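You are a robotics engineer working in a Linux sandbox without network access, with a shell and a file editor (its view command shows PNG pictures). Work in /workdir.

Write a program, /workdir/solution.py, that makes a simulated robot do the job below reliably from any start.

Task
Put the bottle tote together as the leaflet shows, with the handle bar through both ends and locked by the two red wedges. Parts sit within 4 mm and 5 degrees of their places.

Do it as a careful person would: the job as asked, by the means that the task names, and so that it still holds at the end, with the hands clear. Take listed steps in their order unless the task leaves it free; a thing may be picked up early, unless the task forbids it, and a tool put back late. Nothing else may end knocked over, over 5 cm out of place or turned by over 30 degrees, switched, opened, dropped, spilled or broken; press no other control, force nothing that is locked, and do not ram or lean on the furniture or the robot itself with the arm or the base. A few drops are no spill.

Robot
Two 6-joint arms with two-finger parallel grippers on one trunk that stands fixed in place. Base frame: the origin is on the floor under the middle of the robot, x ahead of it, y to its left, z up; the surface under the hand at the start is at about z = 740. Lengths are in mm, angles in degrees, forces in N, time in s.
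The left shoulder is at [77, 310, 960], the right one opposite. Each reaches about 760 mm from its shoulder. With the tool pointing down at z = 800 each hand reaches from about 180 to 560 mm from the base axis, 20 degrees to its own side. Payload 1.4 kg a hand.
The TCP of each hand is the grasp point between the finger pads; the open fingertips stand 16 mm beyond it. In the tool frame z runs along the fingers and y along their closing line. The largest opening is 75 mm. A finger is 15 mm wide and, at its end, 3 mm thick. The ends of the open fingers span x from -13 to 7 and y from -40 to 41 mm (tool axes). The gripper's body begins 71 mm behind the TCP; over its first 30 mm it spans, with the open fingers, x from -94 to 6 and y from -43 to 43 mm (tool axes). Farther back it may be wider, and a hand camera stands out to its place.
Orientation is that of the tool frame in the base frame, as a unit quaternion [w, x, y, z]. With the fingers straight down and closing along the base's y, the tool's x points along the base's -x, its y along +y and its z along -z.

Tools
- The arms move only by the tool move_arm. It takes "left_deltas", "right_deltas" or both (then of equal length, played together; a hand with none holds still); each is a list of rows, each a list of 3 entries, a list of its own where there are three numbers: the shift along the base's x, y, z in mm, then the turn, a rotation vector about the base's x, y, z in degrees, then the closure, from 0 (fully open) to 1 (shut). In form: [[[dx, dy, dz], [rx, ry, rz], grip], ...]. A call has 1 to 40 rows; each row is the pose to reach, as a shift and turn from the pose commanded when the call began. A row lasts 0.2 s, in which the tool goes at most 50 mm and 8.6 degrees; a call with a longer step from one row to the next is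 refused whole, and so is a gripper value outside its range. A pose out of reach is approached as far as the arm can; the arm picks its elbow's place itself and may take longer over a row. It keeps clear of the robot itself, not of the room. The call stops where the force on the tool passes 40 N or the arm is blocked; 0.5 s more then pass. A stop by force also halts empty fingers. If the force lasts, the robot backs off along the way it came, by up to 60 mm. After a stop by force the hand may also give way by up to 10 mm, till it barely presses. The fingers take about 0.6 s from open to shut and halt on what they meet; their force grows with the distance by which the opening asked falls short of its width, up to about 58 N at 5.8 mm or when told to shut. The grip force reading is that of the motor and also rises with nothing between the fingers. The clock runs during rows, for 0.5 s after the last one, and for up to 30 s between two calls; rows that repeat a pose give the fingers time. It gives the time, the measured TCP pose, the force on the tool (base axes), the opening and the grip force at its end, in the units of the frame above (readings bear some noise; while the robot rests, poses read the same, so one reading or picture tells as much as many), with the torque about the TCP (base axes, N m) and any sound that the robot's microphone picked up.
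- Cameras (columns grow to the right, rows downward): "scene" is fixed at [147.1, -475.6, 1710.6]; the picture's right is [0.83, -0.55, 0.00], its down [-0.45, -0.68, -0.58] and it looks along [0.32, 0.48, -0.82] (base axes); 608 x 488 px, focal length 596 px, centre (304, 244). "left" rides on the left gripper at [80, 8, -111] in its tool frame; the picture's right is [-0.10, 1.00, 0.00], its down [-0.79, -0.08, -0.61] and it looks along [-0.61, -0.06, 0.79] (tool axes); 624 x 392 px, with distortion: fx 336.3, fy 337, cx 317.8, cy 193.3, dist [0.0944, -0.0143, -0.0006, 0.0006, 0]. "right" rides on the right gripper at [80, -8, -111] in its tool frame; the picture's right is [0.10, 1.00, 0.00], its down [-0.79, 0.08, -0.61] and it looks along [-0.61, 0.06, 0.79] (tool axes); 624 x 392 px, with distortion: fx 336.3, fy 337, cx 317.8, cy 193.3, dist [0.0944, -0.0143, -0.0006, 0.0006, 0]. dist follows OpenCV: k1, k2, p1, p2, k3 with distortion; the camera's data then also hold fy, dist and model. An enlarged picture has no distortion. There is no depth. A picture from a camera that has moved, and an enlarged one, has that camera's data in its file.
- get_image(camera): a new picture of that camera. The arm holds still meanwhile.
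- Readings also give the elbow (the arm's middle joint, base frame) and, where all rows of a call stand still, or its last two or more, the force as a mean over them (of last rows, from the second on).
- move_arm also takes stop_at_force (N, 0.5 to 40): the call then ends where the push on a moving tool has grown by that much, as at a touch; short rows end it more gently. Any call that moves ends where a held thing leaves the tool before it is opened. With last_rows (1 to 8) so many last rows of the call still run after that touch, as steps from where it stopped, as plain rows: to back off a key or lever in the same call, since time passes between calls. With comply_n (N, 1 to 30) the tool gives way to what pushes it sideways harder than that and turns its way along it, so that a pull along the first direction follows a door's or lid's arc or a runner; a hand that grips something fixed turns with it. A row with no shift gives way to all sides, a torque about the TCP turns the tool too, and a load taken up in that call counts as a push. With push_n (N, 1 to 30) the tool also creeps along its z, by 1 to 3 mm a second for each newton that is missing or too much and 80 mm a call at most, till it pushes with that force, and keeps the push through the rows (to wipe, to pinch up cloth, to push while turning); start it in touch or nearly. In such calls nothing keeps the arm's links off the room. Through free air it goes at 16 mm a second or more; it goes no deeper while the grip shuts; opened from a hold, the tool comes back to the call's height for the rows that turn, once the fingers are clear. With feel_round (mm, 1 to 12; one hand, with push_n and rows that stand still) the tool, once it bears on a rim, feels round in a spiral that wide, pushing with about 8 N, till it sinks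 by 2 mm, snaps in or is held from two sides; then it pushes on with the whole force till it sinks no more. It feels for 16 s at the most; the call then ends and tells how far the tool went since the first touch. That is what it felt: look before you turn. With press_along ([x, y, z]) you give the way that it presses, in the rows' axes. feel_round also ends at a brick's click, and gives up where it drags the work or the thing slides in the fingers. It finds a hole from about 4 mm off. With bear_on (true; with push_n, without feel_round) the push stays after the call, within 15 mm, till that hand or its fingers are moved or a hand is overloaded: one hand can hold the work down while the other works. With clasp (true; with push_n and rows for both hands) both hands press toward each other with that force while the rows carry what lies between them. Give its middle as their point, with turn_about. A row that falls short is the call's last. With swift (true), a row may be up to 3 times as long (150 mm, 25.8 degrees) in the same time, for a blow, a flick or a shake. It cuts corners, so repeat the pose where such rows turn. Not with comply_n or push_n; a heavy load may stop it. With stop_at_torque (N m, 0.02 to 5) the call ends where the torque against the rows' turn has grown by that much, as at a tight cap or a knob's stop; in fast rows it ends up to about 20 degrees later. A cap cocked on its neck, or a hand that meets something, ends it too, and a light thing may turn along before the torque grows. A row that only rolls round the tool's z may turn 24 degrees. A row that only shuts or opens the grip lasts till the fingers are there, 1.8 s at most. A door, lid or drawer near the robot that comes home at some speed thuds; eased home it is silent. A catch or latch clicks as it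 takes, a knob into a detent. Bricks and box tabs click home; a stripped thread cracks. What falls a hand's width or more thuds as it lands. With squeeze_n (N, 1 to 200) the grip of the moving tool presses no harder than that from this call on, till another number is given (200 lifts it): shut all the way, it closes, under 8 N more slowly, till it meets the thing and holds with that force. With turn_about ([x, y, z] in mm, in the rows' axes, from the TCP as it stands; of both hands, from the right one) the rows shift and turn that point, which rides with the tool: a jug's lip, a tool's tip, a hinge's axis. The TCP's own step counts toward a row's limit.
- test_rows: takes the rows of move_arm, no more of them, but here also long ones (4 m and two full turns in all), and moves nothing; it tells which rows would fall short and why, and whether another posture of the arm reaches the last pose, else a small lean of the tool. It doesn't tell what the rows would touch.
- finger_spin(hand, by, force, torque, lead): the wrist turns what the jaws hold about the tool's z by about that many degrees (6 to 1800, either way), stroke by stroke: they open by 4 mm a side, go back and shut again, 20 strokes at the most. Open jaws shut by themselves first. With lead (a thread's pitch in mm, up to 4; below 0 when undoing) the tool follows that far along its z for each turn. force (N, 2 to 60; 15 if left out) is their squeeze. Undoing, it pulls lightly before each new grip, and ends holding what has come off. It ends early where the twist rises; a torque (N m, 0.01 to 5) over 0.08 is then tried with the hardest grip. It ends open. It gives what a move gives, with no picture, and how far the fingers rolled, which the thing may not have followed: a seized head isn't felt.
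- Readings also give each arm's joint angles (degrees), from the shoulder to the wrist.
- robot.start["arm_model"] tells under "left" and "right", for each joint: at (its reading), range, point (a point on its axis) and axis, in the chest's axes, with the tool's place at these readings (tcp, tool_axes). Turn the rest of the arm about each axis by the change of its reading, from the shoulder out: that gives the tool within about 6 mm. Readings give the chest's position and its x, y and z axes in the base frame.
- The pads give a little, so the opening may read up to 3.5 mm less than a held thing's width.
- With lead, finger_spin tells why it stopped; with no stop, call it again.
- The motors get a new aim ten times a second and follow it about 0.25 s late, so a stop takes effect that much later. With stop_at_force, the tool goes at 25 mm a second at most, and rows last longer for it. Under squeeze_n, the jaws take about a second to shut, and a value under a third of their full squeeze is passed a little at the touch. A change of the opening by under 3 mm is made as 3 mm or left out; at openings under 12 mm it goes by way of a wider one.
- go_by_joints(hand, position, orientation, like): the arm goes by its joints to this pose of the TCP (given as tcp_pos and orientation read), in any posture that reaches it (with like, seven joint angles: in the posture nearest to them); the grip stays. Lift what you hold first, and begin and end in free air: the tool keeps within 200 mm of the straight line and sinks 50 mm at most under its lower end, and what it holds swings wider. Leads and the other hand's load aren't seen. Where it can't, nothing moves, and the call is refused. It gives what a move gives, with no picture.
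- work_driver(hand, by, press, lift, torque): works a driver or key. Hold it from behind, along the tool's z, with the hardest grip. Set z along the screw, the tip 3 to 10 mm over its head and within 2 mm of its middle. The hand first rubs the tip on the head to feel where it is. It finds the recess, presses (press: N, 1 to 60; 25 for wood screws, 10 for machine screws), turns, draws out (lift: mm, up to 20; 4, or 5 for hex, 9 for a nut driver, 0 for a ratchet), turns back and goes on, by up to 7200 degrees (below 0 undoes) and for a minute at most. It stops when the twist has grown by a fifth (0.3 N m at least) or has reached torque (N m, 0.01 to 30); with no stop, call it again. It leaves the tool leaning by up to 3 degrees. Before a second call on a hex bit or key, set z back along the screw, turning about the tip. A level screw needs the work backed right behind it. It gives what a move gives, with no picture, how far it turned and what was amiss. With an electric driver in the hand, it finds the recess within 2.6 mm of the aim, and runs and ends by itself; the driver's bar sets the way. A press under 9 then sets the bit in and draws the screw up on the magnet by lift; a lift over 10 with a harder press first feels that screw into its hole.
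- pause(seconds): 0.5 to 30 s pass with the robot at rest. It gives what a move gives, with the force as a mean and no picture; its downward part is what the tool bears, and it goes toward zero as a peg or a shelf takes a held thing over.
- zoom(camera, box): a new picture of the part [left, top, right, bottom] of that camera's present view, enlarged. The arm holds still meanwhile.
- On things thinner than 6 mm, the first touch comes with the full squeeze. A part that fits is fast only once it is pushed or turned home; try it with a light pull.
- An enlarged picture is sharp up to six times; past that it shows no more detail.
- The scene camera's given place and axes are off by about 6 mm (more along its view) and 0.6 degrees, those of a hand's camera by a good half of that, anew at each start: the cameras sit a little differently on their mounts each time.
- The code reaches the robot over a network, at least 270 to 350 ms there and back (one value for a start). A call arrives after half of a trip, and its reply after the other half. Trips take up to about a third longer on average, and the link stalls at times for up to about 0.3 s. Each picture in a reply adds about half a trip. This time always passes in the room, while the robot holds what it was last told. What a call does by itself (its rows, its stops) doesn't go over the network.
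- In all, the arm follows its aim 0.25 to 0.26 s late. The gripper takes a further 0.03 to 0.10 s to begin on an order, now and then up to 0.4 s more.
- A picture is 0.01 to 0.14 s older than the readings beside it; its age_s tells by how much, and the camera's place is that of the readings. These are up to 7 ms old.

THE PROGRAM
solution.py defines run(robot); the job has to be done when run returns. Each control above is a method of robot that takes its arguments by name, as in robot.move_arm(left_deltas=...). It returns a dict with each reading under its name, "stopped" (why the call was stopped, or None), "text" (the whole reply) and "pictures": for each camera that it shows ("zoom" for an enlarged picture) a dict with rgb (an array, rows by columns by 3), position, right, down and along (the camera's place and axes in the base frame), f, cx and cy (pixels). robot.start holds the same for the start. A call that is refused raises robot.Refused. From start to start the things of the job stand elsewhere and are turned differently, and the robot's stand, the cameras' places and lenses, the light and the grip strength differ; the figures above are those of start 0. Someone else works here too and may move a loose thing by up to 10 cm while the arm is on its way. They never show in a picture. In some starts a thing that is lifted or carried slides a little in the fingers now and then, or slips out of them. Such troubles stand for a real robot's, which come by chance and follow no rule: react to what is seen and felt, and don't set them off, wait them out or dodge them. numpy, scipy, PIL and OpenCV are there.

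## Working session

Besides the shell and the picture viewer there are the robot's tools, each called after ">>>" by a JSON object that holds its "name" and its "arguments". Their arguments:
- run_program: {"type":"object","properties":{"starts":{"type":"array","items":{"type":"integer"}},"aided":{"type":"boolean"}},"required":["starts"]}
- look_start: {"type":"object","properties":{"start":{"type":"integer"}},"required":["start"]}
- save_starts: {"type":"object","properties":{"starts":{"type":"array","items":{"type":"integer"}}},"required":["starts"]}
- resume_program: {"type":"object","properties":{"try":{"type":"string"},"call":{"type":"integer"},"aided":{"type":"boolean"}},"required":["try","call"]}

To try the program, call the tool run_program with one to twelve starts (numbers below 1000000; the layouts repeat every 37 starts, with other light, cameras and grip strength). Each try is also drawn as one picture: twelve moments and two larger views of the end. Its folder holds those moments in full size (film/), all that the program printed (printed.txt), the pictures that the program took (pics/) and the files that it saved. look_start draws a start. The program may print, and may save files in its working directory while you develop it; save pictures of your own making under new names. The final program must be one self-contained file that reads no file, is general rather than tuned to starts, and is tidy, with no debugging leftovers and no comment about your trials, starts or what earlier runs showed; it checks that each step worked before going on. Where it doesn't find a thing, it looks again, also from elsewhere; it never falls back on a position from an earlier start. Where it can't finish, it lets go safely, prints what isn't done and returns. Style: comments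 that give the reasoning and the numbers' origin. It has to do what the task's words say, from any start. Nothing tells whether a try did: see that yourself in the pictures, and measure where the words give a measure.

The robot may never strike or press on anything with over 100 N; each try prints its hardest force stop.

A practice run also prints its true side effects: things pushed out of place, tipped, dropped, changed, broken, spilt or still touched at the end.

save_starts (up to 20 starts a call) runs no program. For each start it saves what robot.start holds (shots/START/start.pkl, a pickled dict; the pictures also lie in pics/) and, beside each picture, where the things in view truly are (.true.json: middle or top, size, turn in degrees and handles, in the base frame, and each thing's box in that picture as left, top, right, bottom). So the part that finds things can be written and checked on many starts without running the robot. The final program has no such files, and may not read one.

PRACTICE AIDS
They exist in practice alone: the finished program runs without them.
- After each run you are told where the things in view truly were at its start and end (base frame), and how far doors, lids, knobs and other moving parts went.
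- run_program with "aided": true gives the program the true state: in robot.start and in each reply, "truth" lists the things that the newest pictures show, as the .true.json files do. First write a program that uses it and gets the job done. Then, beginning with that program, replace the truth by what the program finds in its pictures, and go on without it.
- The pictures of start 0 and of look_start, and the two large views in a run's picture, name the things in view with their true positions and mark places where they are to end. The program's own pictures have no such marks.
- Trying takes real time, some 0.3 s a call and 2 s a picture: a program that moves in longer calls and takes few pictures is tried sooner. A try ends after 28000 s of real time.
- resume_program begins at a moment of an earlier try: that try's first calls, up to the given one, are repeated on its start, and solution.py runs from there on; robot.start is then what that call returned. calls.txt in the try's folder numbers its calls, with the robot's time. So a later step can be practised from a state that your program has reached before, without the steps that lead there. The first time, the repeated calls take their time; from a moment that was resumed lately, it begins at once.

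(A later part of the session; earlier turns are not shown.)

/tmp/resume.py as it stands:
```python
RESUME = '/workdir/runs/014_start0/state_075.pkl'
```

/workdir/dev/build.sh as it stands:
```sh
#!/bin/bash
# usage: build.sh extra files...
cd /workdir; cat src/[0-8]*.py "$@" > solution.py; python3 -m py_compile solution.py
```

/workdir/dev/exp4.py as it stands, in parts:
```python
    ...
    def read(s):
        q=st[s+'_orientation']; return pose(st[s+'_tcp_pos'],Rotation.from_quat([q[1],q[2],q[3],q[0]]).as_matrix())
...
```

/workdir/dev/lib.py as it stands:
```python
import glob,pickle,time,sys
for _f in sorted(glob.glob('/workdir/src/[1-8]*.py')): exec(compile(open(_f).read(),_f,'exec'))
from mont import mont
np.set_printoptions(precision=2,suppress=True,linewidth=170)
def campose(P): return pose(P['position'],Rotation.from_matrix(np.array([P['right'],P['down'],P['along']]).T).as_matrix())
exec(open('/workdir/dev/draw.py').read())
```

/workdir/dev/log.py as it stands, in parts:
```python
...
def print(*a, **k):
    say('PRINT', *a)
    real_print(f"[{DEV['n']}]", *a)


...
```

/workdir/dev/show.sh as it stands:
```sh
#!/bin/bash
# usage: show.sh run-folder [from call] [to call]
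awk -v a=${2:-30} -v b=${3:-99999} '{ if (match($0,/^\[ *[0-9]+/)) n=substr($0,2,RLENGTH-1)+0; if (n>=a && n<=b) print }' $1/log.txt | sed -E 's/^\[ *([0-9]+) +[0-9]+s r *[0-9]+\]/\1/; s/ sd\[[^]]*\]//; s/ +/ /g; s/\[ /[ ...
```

```bash
cd /workdir && dev/show.sh runs/016_start5 0 99999 | grep -v "^[0-9]* look" | cut -c1-170 | head -190
```

```text
28 stand [529.1 1.4 755.1] floor [0. 0. -0.] yaw -0.0 up [0. -0.]
28 left errors [-0.5 -0.1 0. 3.4 -0.7 0.7 18.2 7.2 0. -1. 1.2 -3.5 -0.2 -0. -0. 0. -0. -0. 0. 0. 0. ] tint [-0.07, 0.12]
28 right errors [-0.4 -0.2 0.3 0.8 -0.1 -3. 3.9 6.1 0.3 1.3 2.8 0.1 -0. 0. -0.1 0. 0.1 0.1 0. 0. -0. ] tint [-0.06, 0.1]
28 far end [-15. 255.1 93.5] yaw 0.1 up [-0. 0.] ERR [0. 0.1 -0.5] yaw 0.1 truetilt 0
28 near end [-15. 320. 93.6] yaw 0.1 up [0. 0.1] ERR [-0. 0. -0.4] yaw 0.1 truetilt 0
28 long divider [30. -280.2 38.1] yaw -90.1 up [-0.3 0.1] ERR [0. -0.2 0.1] yaw -0.1 truetilt 0
28 short divider [-24.9 190.1 34.1] yaw 0.0 up [0. -0.3] ERR [0.1 0.1 0.1] yaw 0.0 truetilt 0
28 rail 1 [-80. -280.3 20.1] yaw -90.0 up [0.2 0. ] ERR [-0. -0.3 0.1] yaw -0.0 truetilt 0
28 rail 2 [-24.8 -280.1 19.8] yaw -90.0 up [-0.3 -0. ] ERR [0.2 -0.1 -0.2] yaw -0.0 truetilt 0
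28 bar [165.4 -280.1 22.9] yaw -89.9 up [-1. -0.1] ERR [0.4 -0.1 -0.1] yaw 0.1 truetilt 0
28 wedge 1 [-69.9 384.7 34.9] yaw -0.2 up [-0.1 0.8] ERR [0.1 -0.3 -0.1] yaw -0.2 truetilt 0
28 wedge 2 [0.5 384.9 35.2] yaw 0.3 up [-0.3 0.2] ERR [70.5 -0.1 0.2] yaw 0.3 truetilt 0
28 end TAKE left far end cost 1.9 act 0.0 at [-19. 0. 107.] z [0.94, 0.0, -0.34] x [-0.3 0. -0.9] open 34 back 60.0
37 gripped 11.5 of 12.0 lag [-0.1 -0.3 0.1 0.3 0.2 -0. ]
38 end PUT left far end cost 1.9 act 0.0 at [-19. -0. 107.] z [0.94, -0.0, -0.34] x [-0.3 0. -0.9] open 28 back 60.0
40 watcher [-135.7 -328.6 216.5]
44 left 31.2 astray 2.8 mates [0. 0. 9.] [0. -0.]
45 advance [13] -> left 12.8 astray 1.1
49 left 12.5 astray 2.3 mates [0. 0. 9.] [0. -0.]
50 advance [11] -> left 12.0 astray 1.8
51 advance [10 2] -> left 8.8 astray 2.1
52 advance [11] -> left 9.3 astray 0.5
53 advance [10 2] -> left 1.7 astray 0.6
57 left 1.5 astray 0.6 mates [0. 0. 9.] [0. -0.]
58 advance [0.5 -3. ] -> left 0.9 astray 0.7
62 left 1.5 astray 0.5 mates [0. 0. 9.] [0. -0.]
69 end TAKE left near end cost 1.9 act 0.0 at [-19. 0. 107.] z [0.94, 0.0, -0.34] x [-0.3 0. -0.9] open 34 back 60.0
79 gripped 11.5 of 12.0 lag [-0. -0.3 0.1 0.3 -0. 0. ]
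80 end PUT left near end cost 1.9 act 0.0 at [-19. 0. 107.] z [0.94, -0.0, -0.34] x [-0.3 0. -0.9] open 28 back 60.0
82 watcher [-234.6 -102.2 345.3]
86 left 32.8 astray 3.3 mates [0.2 0.1 9. ] [0. -0.]
87 advance [13] -> left 12.6 astray 1.0
91 left 12.4 astray 0.8 mates [0.2 0.1 9. ] [0. -0.]
92 advance [10 2] -> left 7.6 astray 2.3
93 advance [11] -> left 11.2 astray 0.9
94 advance [10 2] -> left 10.4 astray 4.3
95 advance [11] -> left 10.4 astray 1.0
96 advance [10 2] -> left 10.7 astray 4.5
97 advance [11] -> left 9.6 astray 0.8
101 left 9.3 astray 1.6 mates [0.2 0.1 9. ] [0. -0.]
102 advance [11] -> left 13.4 astray 2.5
103 advance [10 2] -> left 7.5 astray 3.9
104 advance [11] -> left 10.1 astray 1.0
105 advance [10 2] -> left 6.7 astray 1.6
106 advance [11] -> left 10.6 astray 1.2
107 advance [10 2] -> left 7.0 astray 1.5
108 advance [11] -> left 10.6 astray 0.5
112 left 10.6 astray 1.0 mates [0. 0.1 9. ] [0. 0.]
113 advance [10 2] -> left 9.9 astray 4.8
114 advance [11] -> left 9.4 astray 0.7
115 advance [10 2] -> left 8.2 astray 3.4
116 advance [11] -> left 9.7 astray 0.4
117 advance [10 2] -> left 9.8 astray 5.7
118 advance [11] -> left 9.7 astray 0.9
122 left 10.0 astray 1.5 mates [0. 0.1 9. ] [0. 0.]
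123 advance [10 2] -> left 7.8 astray 2.1
124 advance [11] -> left 10.9 astray 0.6
125 advance [10 2] -> left 10.1 astray 4.9
126 advance [11] -> left 10.0 astray 0.6
127 advance [10 2] -> left 10.2 astray 4.8
128 advance [11] -> left 10.2 astray 0.9
132 left 10.2 astray 2.6 mates [0.1 0.2 9. ] [0. 0.]
133 advance [11] -> left 13.1 astray 1.2
134 advance [10 2] -> left 8.1 astray 4.8
135 advance [11] -> left 9.4 astray 0.7
136 advance [10 2] -> left 2.1 astray 0.2
140 left 2.1 astray 1.5 mates [0.1 0.1 9. ] [0. 0.]
141 advance [1.1 -3. ] -> left 0.6 astray 0.8
145 left 0.5 astray 1.6 mates [0.1 0. 9. ] [0. 0.]
152 long divider TAKE right long divider cost 3.4 act 0.0 at [52. 0. 81.] z [0.0, 0.0, -1.0] x [1. -0. 0.] open 30 back 60.0
161 gripped 7.2 of 8.0 lag [0. 0.1 -0.5 0.3 0. 0.1]
162 long divider PUT right long divider cost 9.3 act 6.0 at [52. 0. 81.] z [0.0, 0.0, -1.0] x [1. -0. 0.] open 24 back 60.0
164 watcher [-307. 256.8 131.8]
169 left 84.7 astray 3.1 mates [0.4 94.4 103.5] [-0.1 -0.8] [0.5 -94.5 104.3] [0.1 0.3]
170 advance [34.7] -> left 36.4 astray 2.9
173 left 34.9 astray 1.4 mates [0.2 94.2 103.6] [-0. -0.8] [0.6 -94.1 104.1] [0. 0.1]
174 advance [13] -> left 14.8 astray 6.1
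177 left 13.5 astray 0.5 mates [0.2 94.2 103.7] [0.1 -0.8] [0.7 -94.1 103.7] [0. 0.1]
178 advance [10 2] -> left 1.1 astray 0.6
180 left 1.2 astray 0.7 mates [0.2 94.1 103.7] [0.1 -0.4] [0.5 -94. 103.6] [0. -0.]
181 advance [0.2 0. ] -> left 1.1 astray 0.6
183 left 1.3 astray 0.5 mates [0.2 94.2 103.7] [0. -0.3] [0.4 -93.7 103.6] [0. -0.]
201 spot long divider True 3 [1.4 -0.6 48.1] yaw -89.7 up [-1.6 -0.2] ERR [1.4 0.4 0.1] yaw 0.3 truetilt 0
201 short divider TAKE left short divider cost 1.8 act 0.0 at [-28. 0. 58.] z [0.64, 0.0, -0.77] x [-0.8 0. -0.6] open 30 back 60.0
210 gripped 7.4 of 8.0 lag [-0. -0.2 0.2 0.2 0.1 -0.1]
211 short divider PUT left short divider cost 2.0 act 0.0 at [-28. 0. 58.] z [0.64, -0.0, -0.77] x [-0.8 0. -0.6] open 24 back 60.0
213 watcher [-282. -231. 246.9]
218 left 84.3 astray 4.5 mates [1.1 -0.6 48. ] [-0.8 -0.1]
219 advance [73] -> left 70.2 astray 1.5
223 left 69.9 astray 1.6 mates [1.2 -0.4 47.9] [-0.4 -0. ]
224 advance [71] -> left 70.9 astray 0.2
225 advance [70 62] -> left 61.0 astray 0.3
229 left 60.9 astray 0.7 mates [1.2 -0.4 47.9] [-0.3 0. ]
230 advance [39] -> left 38.6 astray 0.8
234 left 38.5 astray 0.3 mates [1.2 -0.5 47.9] [-0.3 -0. ]
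235 advance [36 28] -> left 33.8 astray 3.1
236 advance [37] -> left 35.8 astray 0.8
237 advance [36 28] -> left 34.8 astray 4.9
238 advance [37] -> left 35.7 astray 0.8
239 advance [36 28] -> left 35.0 astray 6.0
240 advance [37] -> left 37.9 astray 0.7
243 distrust right 1.5
244 left 37.9 astray 0.8 mates [1.5 -0.3 47.6] [-0.1 -0. ]
245 advance [36 28] -> left 34.3 astray 3.7
246 advance [37] -> left 38.5 astray 1.4
247 advance [36 28] -> left 28.1 astray 1.1
251 left 28.0 astray 0.8 mates [1.5 0.4 48. ] [0.5 0. ]
252 advance [27. -3.] -> left 0.3 astray 1.5
256 left 0.9 astray 0.4 mates [1.1 0.4 48. ] [0.1 0.1]
263 rail TAKE right rail 1 cost 1.6 act 0.0 at [0. 0. 44.] z [0.0, 0.0, -1.0] x [-1. 0. -0.] open 32 back 60.0
273 gripped 9.4 of 10.0 lag [0.1 -0.1 -0.1 0.1 -0. 0.2]
274 rail PASS left rail 1 cost 6.2 act 0.0 at [-122. 0. 16.] z [0.94, 0.0, -0.34] x [-0.3 0. -0.9] open 26 back 60.0
283 gripped 9.4 of 10.0 lag [-0.2 0.1 -0.3 0.2 0.2 -0.2]
287 rail PUT left rail 1 cost 5.5 act 0.0 at [-122. -0. 16.] z [0.94, -0.0, -0.34] x [-0.3 -0. -0.9] open 26 back 60.0
290 watcher [-27. -2.6 377.8]
295 left 60.6 astray 2.5 mates [0.2 94.2 103.8] [0. -0.1] [0.8 -94.5 104. ] [0. 0.1]
296 advance [45] -> left 40.0 astray 1.3
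300 left 41.9 astray 2.3 mates [0.1 94.2 103.7] [0. 0.] [0.7 -94.7 104. ] [0.1 0.3]
301 advance [43] -> left 40.3 astray 0.4
302 advance [42 34] -> left 30.9 astray 0.3
306 left 30.9 astray 0.8 mates [-0. 94.2 103.7] [0.1 0.1] [0.7 -94.8 104. ] [0.1 0.3]
307 advance [25] -> left 24.9 astray 0.8
311 left 25.3 astray 1.1 mates [-0. 94.2 103.7] [0.1 0.2] [0.7 -94.8 104.1] [0.1 0.3]
312 advance [22 14] -> left 13.4 astray 0.6
316 left 13.6 astray 0.3 mates [0.1 94.2 103.7] [0. 0.1] [0.3 -94.8 104.1] [0.1 0.3]
317 advance [12.6 -3. ] -> left 1.6 astray 1.2
318 advance [13.6] -> left 15.6 astray 1.3
319 advance [12.6 -3. ] -> left 0.3 astray 1.1
323 left 0.6 astray 0.9 mates [0.1 94.3 103.8] [0.1 0.2] [-0.2 -94.8 104.1] [0.1 0.2]
330 rail TAKE right rail 2 cost 2.3 act 0.0 at [-16. 0. 45.] z [-0.5, -0.0, -0.87] x [0.9 0. -0.5] open 32 back 60.0
337 gripped 9.1 of 10.0 lag [0. -0. -0.2 0.2 0. -0.1]
338 rail PUT right rail 2 cost 1.8 act 0.0 at [-16. -0. 45.] z [-0.5, 0.0, -0.87] x [0.9 0. -0.5] open 26 back 60.0
340 watcher [-413.4 126.2 264.8]
344 left 59.2 astray 5.5 mates [0. 94.5 104. ] [0.1 -0.3] [-0.2 -94.6 104. ] [0. 0.4]
345 advance [45] -> left 40.6 astray 2.7
348 left 40.4 astray 5.2 mates [0.1 94.4 104.1] [0.2 -0.3] [-0.1 -94.5 103.9] [0.1 0.3]
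349 advance [43] -> left 41.8 astray 1.0
350 advance [42 34] -> left 31.2 astray 1.3
353 left 31.2 astray 1.4 mates [0.1 94.4 104.1] [0.1 -0.3] [-0.1 -94.4 103.8] [0. 0.3]
354 advance [25] -> left 22.6 astray 1.0
357 left 23.0 astray 0.7 mates [0.2 94.4 104.2] [0.3 -0.3] [-0.1 -94.3 103.8] [0.1 0.3]
358 advance [22 14] -> left 14.1 astray 1.3
361 left 13.9 astray 0.5 mates [0.2 94.4 104.2] [0.4 -0.3] [-0.1 -94.2 103.7] [0.1 0.3]
362 advance [12.9 -3. ] -> left 0.7 astray 0.8
365 left 0.8 astray 0.7 mates [0.3 94.4 104.2] [0.4 -0.3] [-0.2 -94.3 103.8] [0.1 0. ]
371 handle bar TAKE right bar cost 6.2 act 4.0 at [0. 0. 25.] z [0.0, 0.0, -1.0] x [-1. 0. -0.] open 42 back 60.0
380 gripped 19.4 of 20.0 lag [0.1 0. 0. -0. -0. -0. ]
381 handle bar PASS left bar cost 7.6 act 0.0 at [125. -3. 11.] z [-0.77, -0.64, -0.0] x [-0.6 0.8 0. ] open 38 back 60.0
392 gripped 21.6 of 22.0 lag [-0.1 0.1 -0.3 0.2 0.1 -0.1]
396 handle bar PUT left bar cost 6.7 act 0.0 at [125. -3. 11.] z [-0.77, -0.64, -0.0] x [-0.6 0.8 -0. ] open 39 back 60.0
400 watcher [-73.1 12. 393.1]
404 left 243.3 astray 2.9 mates [0.2 94.3 104. ] [0. -0.1] [-0.1 -94.5 103.9] [0.1 -0. ]
405 advance [231] -> left 230.4 astray 1.3
408 left 230.9 astray 0.6 mates [0.2 94.3 103.9] [-0. 0.] [-0.2 -94.6 104. ] [0.1 0. ]
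409 advance [228 220] -> left 219.3 astray 0.7
412 left 219.4 astray 0.4 mates [0.3 94.4 103.7] [-0. -0.] [-0.2 -94.6 104. ] [0.1 0. ]
413 advance [169.4] -> left 168.5 astray 0.8
416 left 168.6 astray 0.6 mates [0.3 93.9 103.6] [-0. -0.4] [-0.2 -94.4 104.1] [0. 0.2]
417 advance [118.6] -> left 119.0 astray 0.8
420 left 118.2 astray 0.4 mates [0.3 94.1 103.6] [-0. -0.] [-0.2 -94.1 104.2] [0. 0.6]
421 advance [68.2] -> left 68.1 astray 0.8
424 left 69.4 astray 0.3 mates [0.3 93.6 103.5] [-0. -0.2] [-0.3 -94.5 104.2] [0.1 0.2]
425 advance [43] -> left 43.1 astray 0.9
428 left 43.1 astray 2.1 mates [0.3 93.5 103.4] [-0. -0.1] [-0.3 -94.6 104.2] [0.1 0.2]
429 advance [41] -> left 41.1 astray 0.4
430 advance [40 32] -> left 32.5 astray 1.1
433 left 32.4 astray 0.7 mates [0.3 93.5 103.4] [-0. -0.] [-0.3 -94.8 104.3] [0.1 0.1]
434 advance [0] -> left -1.1 astray 0.9
437 left -0.3 astray 0.4 mates [0.3 94. 103.5] [0. 0.4] [-0.3 -95.1 104.3] [0.1 -0.1]
443 wedge TAKE left wedge 2 cost 2.1 act 0.0 at [-2. 0. 66.] z [0.94, 0.0, -0.34] x [-0.3 0. -0.9] open 34 back 75.0
454 gripped 10.8 of 12.0 lag [-0. -0.4 0.1 0.3 -0. 0. ]
455 wedge PUT left wedge 2 cost 1.5 act 0.0 at [-2. -0. 66.] z [0.94, 0.0, -0.34] x [-0.3 0. -0.9] open 28 back 60.0
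457 watcher [-54.8 -399.2 266.6]
462 left 61.9 astray 0.3 mates [0. -0.5 171.3] [-0.1 -0. ]
463 advance [35] -> left 32.3 astray 1.0
466 left 30.9 astray 2.0 mates [-0. -0.5 171.2] [0. -0.2]
467 advance [33] -> left 32.0 astray 0.6
468 advance [32 24] -> left 23.9 astray 0.9
471 left 24.8 astray 0.6 mates [0.1 -0.4 171.2] [0.2 0. ]
472 advance [23.8 -3. ] -> left 1.2 astray 2.0
475 left 1.0 astray 1.0 mates [0.4 -0.8 171. ] [0.2 0.1]
481 wedge TAKE left wedge 1 cost 1.6 act 0.0 at [-3. 0. 67.] z [0.64, 0.0, -0.77] x [-0.8 0. -0.6] open 34 back 60.0
490 gripped 11.3 of 12.0 lag [0. -0.2 0. 0.3 -0.1 0. ]
491 wedge PUT left wedge 1 cost 1.9 act 0.0 at [-3. -0. 67.] z [0.64, 0.0, -0.77] x [-0.8 -0. -0.6] open 28 back 60.0
493 watcher [-209.1 -68. 340.3]
498 left 66.5 astray 1.3 mates [0.7 -0.8 170.9] [0.3 0.2]
499 advance [35] -> left 33.2 astray 0.4
503 left 33.5 astray 0.7 mates [1. -0.6 171. ] [0.7 0.3]
504 advance [32 24] -> left 20.7 astray 0.6
507 left 20.7 astray 1.4 mates [1.3 -0.7 171. ] [0.7 0.3]
```

```bash
cd /workdir && cat > dev/summ.py <<'EOF'
"""One line per step of a logged run: calls used, misses, troubles."""
import re, sys
for run in sys.argv[1:]:
    print('==', run)
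    lines = open(run.rstrip('/') + '/log.txt').read().splitlines()
    cur = None; out = []
    for l in lines:
        m = re.match(r'\[ *(\d+) +(\d+)s r *(\d+)\] (.*)', l)
        if not m:
            out.append(dict(n=0, text=l, adv=0, ex=[])); continue
        n, t, text = int(m[1]), int(m[2]), m[4]
        k = re.match(r'(.*?) (TAKE|PUT|PASS) (\w+) .*?cost ([\d.]+)', text)
        if k:
            cur = dict(n=n, text=f'{k[1]} {k[2]} {k[3][0]} c{k[4]}', adv=0, ex=[]); out.append(cur)
        elif text.startswith('END'):
            out.append(dict(n=n, text=f'END {t}s real {m[3]}', adv=0, ex=[]))
        elif cur is not None:
            if 'advance' in text: cur['adv'] += 1
            for key in ('PRINT', '!!', 'spot', 'FOLLOWED', 'distrust'):
                if key in text:
                    cur['ex'].append(f'{n}:' + re.sub(' +', ' ', text.strip())[:90 if key in ('PRINT', '!!') else 28])
        elif 'spot' in text or 'PRINT' in text:
            print('  ', n, re.sub(' +', ' ', text)[:120])
    row = ''
    for a, b in zip(out, out[1:] + [out[-1]]):
        s = f"{a['n']} {a['text']}" + (f" adv{a['adv']}" if a['adv'] else '')
        if a['ex']: s += ' {' + '; '.join(a['ex'][:7]) + ('...' if len(a['ex']) > 7 else '') + '}'
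        if 'TAKE' in s and row: print('  ', row); row = ''
        row += s + ' | '
    print('  ', row)
EOF
python3 dev/summ.py runs/016_start0 runs/016_start2 runs/016_start5 runs/016_start3
```

```text
== runs/016_start0
   29 end TAKE l c2.3 | 40 end PUT l c1.9 adv33 | 
   113 end TAKE l c2.0 | 123 end PUT l c1.9 adv15 | 
   162 long divider TAKE r c2.8 | 173 long divider PUT r c3.8 adv4 | 
   204 short divider TAKE l c1.9 | 214 short divider PUT l c2.0 adv6 | 
   254 rail TAKE r c2.5 | 262 rail PUT r c5.8 adv8 {267:FOLLOWED short divider [-0.4; 285:FOLLOWED far end [ 0.6 -97.2; 289:distrust right 1.5; 291:FOLLOWED far end [ 2.5 -96.1; 298:spot far end True 3 [ -0.2 -; 306:spot short divider True 3 [ } | 
   306 rail TAKE r c2.3 | 315 rail PUT r c1.7 adv15 {344:FOLLOWED short divider [ 1.3; 353:FOLLOWED rail 1 [68.1 -1.1 7} | 
   353 handle bar TAKE r c8.1 | 363 handle bar PUT r c5.5 adv68 {384:FOLLOWED far end [ -0.4 -92.; 384:FOLLOWED short divider [ 1.5; 429:FOLLOWED far end [ -0.2 -91.; 440:FOLLOWED far end [ -0.1 -93.; 448:FOLLOWED far end [ -0.6 -91.; 452:FOLLOWED near end [ 0.8 94.9; 457:FOLLOWED near end [ 0.8 97.8...} | 
   539 wedge TAKE l c2.2 | 549 wedge PUT l c1.4 adv8 | 
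   584 wedge TAKE l c1.7 | 594 wedge PUT l c1.8 adv5 | 627 END 1223s real 1567 | 
== runs/016_start2
   27 spot rail 1 True 13 [-136.1 -346.3 0.2] yaw -65.5 up [-51.6 -24. ] ERR [-0.1 -0.3 0.2] yaw -0.5 truetilt 98
   27 end TAKE l c2.0 | 35 end PUT l c2.0 adv4 | 
   60 end TAKE l c2.0 | 69 end PUT l c1.9 adv10 | 
   103 long divider TAKE r c3.5 | 112 long divider PUT r c7.9 adv5 {142:distrust left 1.5; 151:spot long divider True 3 [ 0} | 
   151 short divider TAKE l c1.8 | 160 short divider PUT l c2.1 adv6 | 
   193 rail TAKE r c5.0 | 202 rail PUT r c7.0 adv5 {223:FOLLOWED near end [ 0.4 -94.} | 
   228 rail TAKE r c4.0 | 241 rail PASS l c2.0 | 255 rail PUT l c2.0 adv5 | 
   288 handle bar TAKE r c9.7 | 300 handle bar PUT r c6.1 adv21 {316:FOLLOWED near end [ 0.1 -92.; 321:FOLLOWED near end [ -0.1 -94; 321:FOLLOWED far end [ 1.2 94.7 ; 346:FOLLOWED far end [ 1.3 97.7 ; 350:FOLLOWED near end [ -0.3 -91; 395:spot bar True 3 [ -0.2 3.7 1} | 
   395 handle bar TAKE l c4.9 {400:FOLLOWED rail 1 [-68.6 1.2 7} | 405 handle bar PUT l c5.0 adv21 {410:FOLLOWED near end [ -0.3 -93; 437:distrust right 1.5; 438:FOLLOWED near end [ -0.5 -94; 438:FOLLOWED far end [ 1.3 94.7 ; 461:distrust right 3.5; 462:FOLLOWED near end [ -0.5 -94; 462:FOLLOWED far end [ 0.1 94.5 ...} | 
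   500 wedge TAKE l c2.0 | 512 wedge PUT l c1.5 adv4 | 
   542 wedge TAKE l c1.7 | 552 wedge PUT l c1.8 adv3 {589:spot wedge 2 False 3 [ 0.4 -; 596:spot wedge 2 True 6 [ 0.2 -1} | 597 END 1241s real 1612 | 
== runs/016_start5
   28 end TAKE l c1.9 | 38 end PUT l c1.9 adv6 | 
   69 end TAKE l c1.9 | 80 end PUT l c1.9 adv31 | 
   152 long divider TAKE r c3.4 | 162 long divider PUT r c9.3 adv4 {201:spot long divider True 3 [ 1} | 
   201 short divider TAKE l c1.8 | 211 short divider PUT l c2.0 adv14 {243:distrust right 1.5} | 
   263 rail TAKE r c1.6 | 274 rail PASS l c6.2 | 287 rail PUT l c5.5 adv8 | 
   330 rail TAKE r c2.3 | 338 rail PUT r c1.8 adv6 | 
   371 handle bar TAKE r c6.2 | 381 handle bar PASS l c7.6 | 396 handle bar PUT l c6.7 adv9 | 
   443 wedge TAKE l c2.1 | 455 wedge PUT l c1.5 adv4 | 
   481 wedge TAKE l c1.6 | 491 wedge PUT l c1.9 adv3 {525:spot wedge 1 False 3 [ 3. 10; 532:spot wedge 1 True 6 [ 2.1 10} | 533 END 1149s real 1372 | 
== runs/016_start3
   26 spot rail 2 True 13 [ 96.6 -271.9 19.5] yaw -91.0 up [-0.5 -0.2] ERR [ 0.6 -0.9 -0.5] yaw -0.0 truetilt 0
   26 end TAKE l c1.8 | 35 end PUT l c1.9 adv94 {255:PRINT the end doesn't go in} | 255 end PUT l c2.1 adv121 {499:PRINT the end doesn't go in} | 499 end PUT l c2.0 adv70 | 0   File "solution.py", line 2212, in run | 0     real_run(recorder) | 0     ~~~~~~~~^^^^^^^^^^ | 0   File "solution.py", line 2027, in run | 0     assembly.assemble() | 0     ~~~~~~~~~~~~~~~~~^^ | 0   File "solution.py", line 1928, in assemble | 0     self.step(job, holder) | 0     ~~~~~~~~~^^^^^^^^^^^^^ | 0   File "solution.py", line 1912, in step | 0     return self.put_in(job, *plan) if len(plan) == 1 else self.hand_over(*plan) | 0            ~~~~~~~~~~~^^^^^^^^^^^^ | 0   File "solution.py", line 1878, in put_in | 0     insertion.run()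 | 0     ~~~~~~~~~~~~~^^ | 0   File "solution.py", line 2018, in run | 0     self.measure() | 0     ~~~~~~~~~~~~^^ | 0   File "solution.py", line 2124, in f | 0     r = orig(self, *a, **k) | 0   File "solution.py", line 1972, in measure | 0     fit = assembly.look(self.arms, self.around(self.left), {self.part: assembly.in_fingers(self.arm, scale)}) | 0   File "solution.py", line 2124, in f | 0     r = orig(self, *a, **k) | 0   File "solution.py", line 1554, in look | 0     own = self.picture(arm.camera, around) if around is not None else [] | 0           ~~~~~~~~~~~~^^^^^^^^^^^^^^^^^^^^ | 0   File "solution.py", line 1514, in picture | 0     picture = self.robot.zoom(camera=camera.name, box=window)["pictures"]["zoom"] | 0               ~~~~~~~~~~~~~~~^^^^^^^^^^^^^^^^^^^^^^^^^^^^^^^^ | 0   File "solution.py", line 2071, in call | 0     raise RuntimeError('call limit') | 0 RuntimeError: call limit | 0  | 651 END 891s real 1409 | 
```

```bash
cd /workdir && dev/show.sh runs/016_start3 0 110 | cut -c1-220
```

```text
3 look l:144/0.75
5 look l:149/0.86
7 look l:98/0.60
9 look l:151/0.87
11 look l:111/0.69
14 look r:164/0.75
16 look r:130/0.67
18 look r:103/0.65
20 look r:128/0.85
22 look r:143/0.69
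26 spot rail 2 True 13 [96.6 -271.9 19.5] yaw -91.0 up [-0.5 -0.2] ERR [0.6 -0.9 -0.5] yaw -0.0 truetilt 0
26 stand [537.7 39.8 754.7] floor [0. -0.1 0. ] yaw -0.0 up [0. 0.]
26 left errors [-0.1 -0.2 -0. -0.1 0.2 -4.3 10. -7.5 -0.7 2.7 2.5 0.5 -0. -0. -0.1 0. -0. 0. 0. 0. -0. ] tint [-0.1, 0.11]
26 right errors [-0.4 -0.1 -0. -2.1 0.1 1. 3.6 -9.5 -0.3 3. -3.4 1.8 0.1 0.1 0.1 0. -0. 0. 0. -0. -0. ] tint [-0.08, 0.08]
26 far end [-15.1 255. 93.5] yaw 0.0 up [0. -0.] ERR [-0.1 0. -0.5] yaw 0.0 truetilt 0
26 near end [-15. 319.9 93.5] yaw -0.0 up [0. 0.1] ERR [0. -0.1 -0.5] yaw -0.0 truetilt 0
26 long divider [30. -279.9 38. ] yaw -89.9 up [0. -0.1] ERR [0. 0.1 0. ] yaw 0.1 truetilt 0
26 short divider [-24.9 189.9 34. ] yaw -0.1 up [0. 0.] ERR [0.1 -0.1 -0. ] yaw -0.1 truetilt 0
26 rail 1 [-79.9 -280.3 19.8] yaw -90.0 up [0.2 -0.1] ERR [0.1 -0.3 -0.2] yaw 0.0 truetilt 0
26 rail 2 [96.6 -271.9 19.5] yaw -91.0 up [-0.5 -0.2] ERR [0.6 -0.9 -0.5] yaw -0.0 truetilt 0
26 bar [165.6 -280.4 22.8] yaw -90.0 up [-0.8 0. ] ERR [0.6 -0.4 -0.2] yaw -0.0 truetilt 0
26 wedge 1 [-70. 385. 34.8] yaw -0.0 up [0.1 0.6] ERR [-0. -0. -0.2] yaw -0.0 truetilt 0
26 wedge 2 [0.3 384.9 34.8] yaw -0.2 up [-0.1 0.9] ERR [0.3 -0.1 -0.2] yaw -0.2 truetilt 0
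26 end TAKE left near end cost 1.8 act 0.0 at [-19. 0. 107.] z [0.94, 0.0, -0.34] x [-0.3 0. -0.9] open 34 back 60.0
30 look l:143/0.80 s:180/0.82 | near end 123/0.88 c1.00 [-14.9 319.9 93.4] yaw -0.0 up [-0. 0.1] ERR [0.1 -0.1 -0.6] yaw -0.0 truetilt 0
34 gripped 11.6 of 12.0 lag [0.1 -0.1 0.1 0.1 -0. -0.1]
35 end PUT left near end cost 1.9 act 0.0 at [-19. -0. 107.] z [0.94, -0.0, -0.34] x [-0.3 0. -0.9] open 29 back 60.0
37 watcher [-139.9 -328.9 206.4]
42 look l:87/0.95 r:361/0.87 s:163/0.88 | near end 195/0.89 c0.95 [0.5 -91.1 134.9] yaw -0.5 up [0.2 -1. ] ERR [-0.5 -0.1 0.9] yaw -0.5 truetilt 1
42 left 31.8 astray 5.1 mates [0. -0.1 9. ] [0. 0.]
43 advance [13] -> left 11.5 astray 1.3
47 look l:124/0.95 r:149/0.96 s:131/0.82 | near end 166/0.94 c0.94 [-0.2 -91.9 114.5] yaw 0.2 up [0.2 -0.1] ERR [-0.2 0.1 0.5] yaw 0.2 truetilt 0
47 left 11.3 astray 2.8 mates [0. -0.1 9. ] [0. 0.]
48 advance [11] -> left 11.2 astray 1.1
49 advance [10 2] -> left 3.5 astray 0.8
53 look l:106/0.95 r:147/0.90 s:139/0.85 | near end 150/0.94 c0.95 [0.1 -94.7 106.7] yaw -0.1 up [-0.1 0. ] ERR [0.1 0.3 0.7] yaw -0.1 truetilt 0
53 left 3.3 astray 0.7 mates [0. -0.1 9. ] [0. 0.]
54 advance [2.3 -3. ] -> left 1.6 astray 0.5
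55 advance [3.3] -> left 2.2 astray 0.5
56 advance [2.3 -3. ] -> left 1.3 astray 1.2
60 look l:107/0.93 r:151/0.90 s:130/0.78 | near end 154/0.92 c0.94 [-0.1 -94.6 105. ] yaw -0.1 up [-0. 0.] ERR [-0.1 0.4 1. ] yaw -0.1 truetilt 0
60 left 1.6 astray 0.7 mates [0. -0.1 9. ] [0. 0.]
61 advance [0.6 -3. ] -> left 1.6 astray 1.2
62 advance [0.6 -3. ] -> left 1.7 astray 0.8
63 advance [0.6 -3. ] -> left 2.1 astray 1.1
64 advance [1.6] -> left 2.2 astray 1.2
68 look l:106/0.92 r:152/0.91 s:135/0.80 | near end 156/0.93 c0.95 [-0.2 -94.5 105.1] yaw -0.1 up [-0.1 0. ] ERR [-0.2 -0.5 1.1] yaw -0.1 truetilt 0
68 left 1.8 astray 0.5 mates [0. -0.1 9. ] [0. 0.]
69 advance [1.8 -3.8] -> left 1.8 astray 0.7
70 advance [1.8 -3.8] -> left 1.8 astray 0.9
71 advance [1.8 -3.8] -> left 2.2 astray 2.2
72 advance [2.8] -> left 2.2 astray 0.4
76 look l:107/0.92 r:159/0.94 s:133/0.80 | near end 156/0.93 c0.95 [-0.3 -94.2 105.3] yaw -0.1 up [0. -0.1] ERR [-0.3 -0.2 1.3] yaw -0.1 truetilt 0
76 left 1.8 astray 0.4 mates [0. -0.1 9. ] [0. 0.]
77 advance [1.8 -4.5] -> left 1.4 astray 0.7
81 look l:101/0.93 r:157/0.94 s:133/0.79 | near end 154/0.92 c0.94 [0.1 -94.2 105.2] yaw -0.2 up [-0.1 0.1] ERR [-0.9 -0.2 1.2] yaw -0.2 truetilt 0
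81 left 1.9 astray 0.6 mates [0. -0.1 9. ] [0. 0.]
82 advance [0.9 -3. ] -> left 2.0 astray 0.8
83 advance [0.9 -3. ] -> left 2.5 astray 0.8
84 advance [0.9 -3. ] -> left 2.1 astray 1.0
85 advance [1.9] -> left 2.6 astray 1.1
89 look l:100/0.92 r:155/0.93 s:131/0.79 | near end 150/0.91 c0.94 [0.6 -94.8 105.1] yaw -0.0 up [0. -0.1] ERR [-0.4 0.2 1.1] yaw -0.0 truetilt 0
89 left 1.6 astray 0.6 mates [0. -0.1 9. ] [0. 0.]
90 advance [1.6 -3.8] -> left 1.6 astray 0.9
91 advance [1.6 -3.8] -> left 1.3 astray 0.7
95 look l:98/0.93 r:152/0.91 s:132/0.79 | near end 150/0.91 c0.95 [0.4 -94.5 105.2] yaw -0.0 up [-0.1 0.1] ERR [-0.6 0.5 1.2] yaw -0.0 truetilt 0
95 left 1.8 astray 0.6 mates [0. -0.1 9. ] [0. 0.]
96 advance [0.8 -3. ] -> left 2.2 astray 1.1
97 advance [0.8 -3. ] -> left 2.7 astray 0.8
98 advance [0.8 -3. ] -> left 2.5 astray 0.6
99 advance [1.8] -> left 2.9 astray 0.9
103 look l:100/0.94 r:152/0.93 s:132/0.80 | near end 147/0.90 c0.94 [0.2 -94.5 105.3] yaw 0.0 up [-0.2 0.1] ERR [-0.8 0.5 1.3] yaw 0.0 truetilt 0
103 left 2.1 astray 0.6 mates [0. -0.1 9. ] [0. 0.]
104 advance [2.1 -3.8] -> left 1.5 astray 0.6
107 look l:59/0.94 r:151/0.93 s:131/0.79 | near end 122/0.88 c0.96 [0.2 -94.5 105.2] yaw -0.0 up [-0.1 0.1] ERR [-0.8 0.5 1.2] yaw -0.0 truetilt 0
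107 left 1.8 astray 0.6 mates [0. -0.1 9. ] [0. 0.]
108 advance [0.8 -3. ] -> left 2.2 astray 1.1
109 advance [0.8 -3. ] -> left 2.4 astray 0.9
110 advance [0.8 -3. ] -> left 2.0 astray 1.0
```

View /workdir/runs/016_start3/L076.jpg

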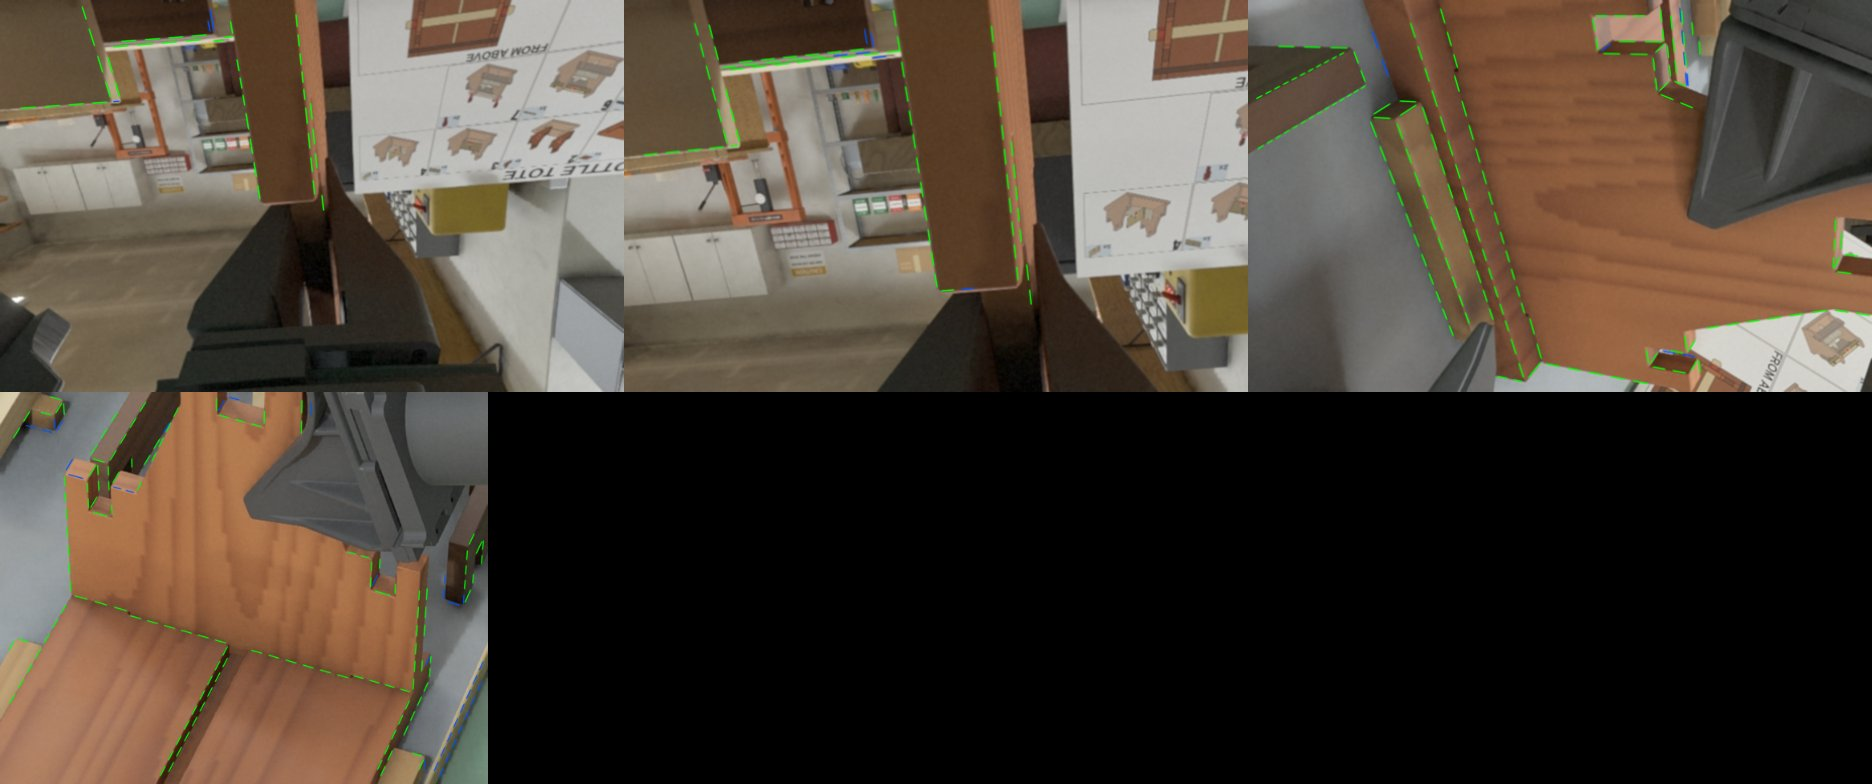

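```bash
cd /workdir && cat dev/replay.py dev/resume.sh; ls runs/016_start3 | head -20; ls runs/016_start3/pics | head; du -sh runs; df -h /workdir | tail -1; nproc
```

```text
"""Replays a recorded try offline: from replay import *; R=Replay('runs/010_start0')"""
from lib import *
import os
from PIL import Image
class Done(BaseException): pass
class Replay:
    class Refused(Exception): pass
    def __init__(self,folder,stop=10**9):
        self.log=pickle.load(open(folder+'/log.pkl','rb')); self.k=0; self.stop=stop
        self.files=[f for f in sorted(glob.glob(folder+'/pics/*.png'),key=lambda f:int(os.path.basename(f).split('_')[0])) if not os.path.basename(f).startswith('000')]
        self.start=self.log[0][2]; self.p=0
        for p in self.start['pictures'].values(): p['rgb']=cv2.imdecode(p['rgb'],1)
    def __getattr__(self,name):
        def call(**kw):
            self.k+=1
            if self.k>self.stop or self.k>=len(self.log): raise Done()
            n,k0,r=self.log[self.k]
            if n!=name: print('DIVERGED',self.k,n,name); raise Done()
            r=dict(r); r['pictures']={c:dict(p) for c,p in r['pictures'].items()}
            for p in r['pictures'].values():
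                p['rgb']=np.array(Image.open(self.files[self.p]).convert('RGB')); self.p+=1
            return r
        return call
def use_log():
    g=sys.modules['lib'].__dict__
    exec(open('/workdir/dev/log.py').read(),g); g['DEV']['draw']=False
    return g
#!/bin/bash
# usage: resume.sh runs/013_start0 101
cd /workdir; echo "RESUME = '/workdir/$1/state_$(printf %03d $2).pkl'" > /tmp/resume.py; dev/build.sh dev/log.py "${@:3}" /tmp/resume.py
L003.jpg
L005.jpg
L007.jpg
L009.jpg
L011.jpg
L014.jpg
L016.jpg
L018.jpg
L020.jpg
L022.jpg
L030.jpg
L042.jpg
L047.jpg
L053.jpg
L060.jpg
L068.jpg
L076.jpg
L081.jpg
L089.jpg
L095.jpg
000_left.json
000_left.png
000_right.json
000_right.png
000_scene.json
000_scene.png
001_scene.json
001_scene.png
004_left.json
004_left.png
1.7G	runs
/dev/vda        252G  3.5G   78G   5% /
2
```

```bash
cd /workdir && dev/show.sh runs/016_start0 363 470 | sed -E 's/ yaw [-0-9.]+ truetilt/ tt/; s/ mates.*//' | cut -c1-175 | awk '/advance/{printf "%s; ", $0; next} {print}' | sed -E 's/advance //g; s/-> left //g; s/astray /a/g'
```

```text
363 handle bar PUT right bar cost 5.5 act 0.0 at [115. 0. 20.] z [-0.17, 0.0, -0.98] x [-1. -0. 0.2] open 36 back 60.0
366 watcher [-132.9 -15.6 355. ]
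370 look r:37/0.42 l:486/0.84 s:235/0.91 | bar 63/0.65 c0.99 [-2. -245.8 170.2] yaw -89.4 up [-0.4 -1.2] ERR [0. -2.8 -2.8] tt 2
370 left 245.9 a2.9
371 [231] 231.6 a2.0; 374 look r:58/0.62 l:254/0.88 s:238/0.90 | bar 54/0.77 c1.00 [-1.4 -232.6 170.1] yaw -90.4 up [-0.2 0.4] ERR [-0.4 -2.6 -1.9] tt 3
374 left 232.3 a2.5
375 [229] 230.0 a0.1; 376 [228 220] 224.7 a2.1; 377 [229] 229.8 a0.6; 378 [228 220] 224.5 a2.2; 379 [229] 229.5 a1.8; 380 [228 220] 224.4 a1.9; 381 [229] 229.7 a0.4; 384 FOLLOWED far end [-0.4 -92.1 104.5] yaw -0.0 up [0.1 2.4] ERR [-0.4 -1.1 0.5] tt 2
384 FOLLOWED short divider [1.5 -0.7 51.7] yaw -0.3 up [-0.3 3.7] ERR [0.5 -1.7 -0.3] tt 2
384 look r:78/0.83 l:233/0.82 s:227/0.87 | bar 51/0.69 c0.98 [-0.9 -229.9 172.5] yaw -90.4 up [-0.5 0.4] ERR [0.1 -4.9 -2.5] tt 3
384 left 233.4 a0.3
385 [228 220] 227.4 a1.7; 386 [229] 229.9 a1.9; 387 [228 220] 227.6 a2.0; 388 [229] 230.5 a1.1; 389 [228 220] 227.6 a2.3; 390 [229] 230.5 a1.6; 393 look r:83/0.85 l:242/0.85 s:226/0.86 | bar 57/0.73 c0.99 [-0.1 -226.2 171.8] yaw -90.2 up [-0.2 0.9] ERR [-0.1 -3.2 -2.2] tt 3
393 left 229.6 a1.9
394 [229] 230.3 a2.9; 395 [228 220] 226.6 a3.7; 396 [229] 229.7 a0.6; 397 [228 220] 226.4 a0.8; 398 [229] 230.4 a0.5; 399 [228 220] 226.6 a4.9; 400 [229] 230.3 a1.6; 403 look r:80/0.82 l:242/0.83 s:218/0.85 | bar 57/0.73 c1.00 [-0.4 -225.9 174. ] yaw -90.1 up [-0.3 0.5] ERR [-0.4 -2.9 -2. ] tt 3
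403 left 228.2 a1.4
404 [228 220] 224.8 a0.8; 405 [229] 231.0 a1.4; 406 [228 220] 224.9 a4.3; 407 [229] 230.5 a1.2; 408 [228 220] 224.6 a2.4; 409 [229] 230.2 a2.0; 412 look r:87/0.92 l:248/0.85 s:227/0.87 | bar 63/0.83 c0.99 [1.7 -227.8 171.4] yaw -90.9 up [-0.4 0.6] ERR [-0.3 -2.8 -1.6] tt 3
412 left 230.1 a3.8
413 [229] 229.7 a0.6; 414 [228 220] 224.7 a2.9; 415 [229] 229.8 a0.7; 416 [228 220] 225.1 a3.5; 417 [229] 230.1 a0.3; 418 [228 220] 224.7 a3.5; 419 [229] 230.6 a0.7; 422 look r:86/0.91 l:247/0.85 s:229/0.88 | bar 67/0.88 c0.99 [-0.4 -227.8 173.4] yaw -90.2 up [-0.7 0.1] ERR [-0.4 -2.8 -0.6] tt 3
422 left 229.8 a1.6
423 [229] 229.9 a1.3; 424 [228 220] 224.5 a3.8; 425 [229] 229.8 a0.4; 426 [228 220] 223.4 a2.7; 429 FOLLOWED far end [-0.2 -91.8 104.7] yaw -0.1 up [0.1 2.6] ERR [-0.2 -0.8 0.7] tt 2
429 look r:85/0.85 l:247/0.85 s:237/0.92 | bar 66/0.85 c0.98 [0. -222.4 173.7] yaw -90.6 up [-0.1 0.4] ERR [0. -1.4 -1.3] tt 3
429 left 226.6 a1.6
430 [229] 229.1 a0.9; 431 [228 220] 224.5 a1.5; 432 [229] 229.0 a1.5; 433 [228 220] 223.2 a2.5; 436 look r:78/0.76 l:251/0.86 s:231/0.90 | bar 58/0.76 c1.00 [-0.5 -218.2 172.7] yaw -90.8 up [-0.1 0. ] ERR [0.5 -0.2 -2.3] tt 2
436 left 222.5 a1.3
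437 [172.5] 173.0 a0.5; 440 FOLLOWED far end [-0.1 -93. 104.5] yaw 0.0 up [0.1 1.7] ERR [-0.1 -1. 0.5] tt 1
440 look r:102/0.83 l:251/0.86 s:233/0.90 | bar 74/0.77 c0.98 [0.5 -168.1 172.1] yaw -90.3 up [0.1 0.3] ERR [0.5 -0.1 -1.9] tt 2
440 left 170.0 a0.9
441 [120.] 120.3 a0.9; 444 look r:93/0.81 l:246/0.85 s:221/0.90 | bar 95/0.79 c0.98 [0.4 -118. 170.7] yaw -90.2 up [0.3 0.6] ERR [0.4 0. -1.3] tt 2
444 left 119.3 a2.5
445 [69.3] 72.1 a2.8; 448 FOLLOWED far end [-0.6 -91.6 104.5] yaw -0.5 up [0.2 2.3] ERR [-0.6 -1.6 0.5] tt 2
448 look r:95/0.85 l:258/0.89 s:173/0.92 | bar 131/0.92 c1.00 [1.5 -71.3 170.2] yaw -90.4 up [-0.3 1.2] ERR [1.5 -0.3 -1.8] tt 2
448 left 75.6 a4.2
449 [43] 43.8 a1.9; 452 FOLLOWED near end [0.8 94.9 103.3] yaw -0.2 up [0.1 0.2] ERR [-0.2 -0.1 -0.7] tt 0
452 look r:124/0.79 l:230/0.82 s:151/0.92 | bar 131/0.92 c0.97 [1.7 -40.5 169.8] yaw -90.5 up [-0.2 0.7] ERR [0.7 -0.5 -1.2] tt 1
452 left 43.8 a3.4
453 [41] 41.6 a2.7; 454 [40 32] 35.3 a1.5; 457 FOLLOWED near end [0.8 97.8 103.4] yaw -0.2 up [0.1 2. ] ERR [-0.2 -0.2 -0.6] tt 2
457 look r:125/0.79 l:241/0.88 s:143/0.95 | bar 125/0.98 c1.00 [0.9 -32.3 170.3] yaw -90.7 up [-0.1 0.3] ERR [0.9 -0.3 -1.7] tt 1
457 left 38.0 a2.2
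458 [41] 41.9 a2.4; 459 [40 32] 36.0 a1.7; 460 [41] 42.1 a2.8; 461 [40 32] 35.2 a1.3; 464 look r:136/0.83 l:221/0.84 s:146/0.97 | bar 119/0.96 c0.99 [0.6 -30.5 170.9] yaw -91.0 up [-0. 0.3] ERR [0.6 -1.5 -1.1] tt 1
464 left 37.0 a2.0
465 [41] 41.0 a2.6; 466 [40 32] 36.2 a1.9; 467 [41] 42.2 a2.6; 468 [40 32] 34.0 a1.1; 
```

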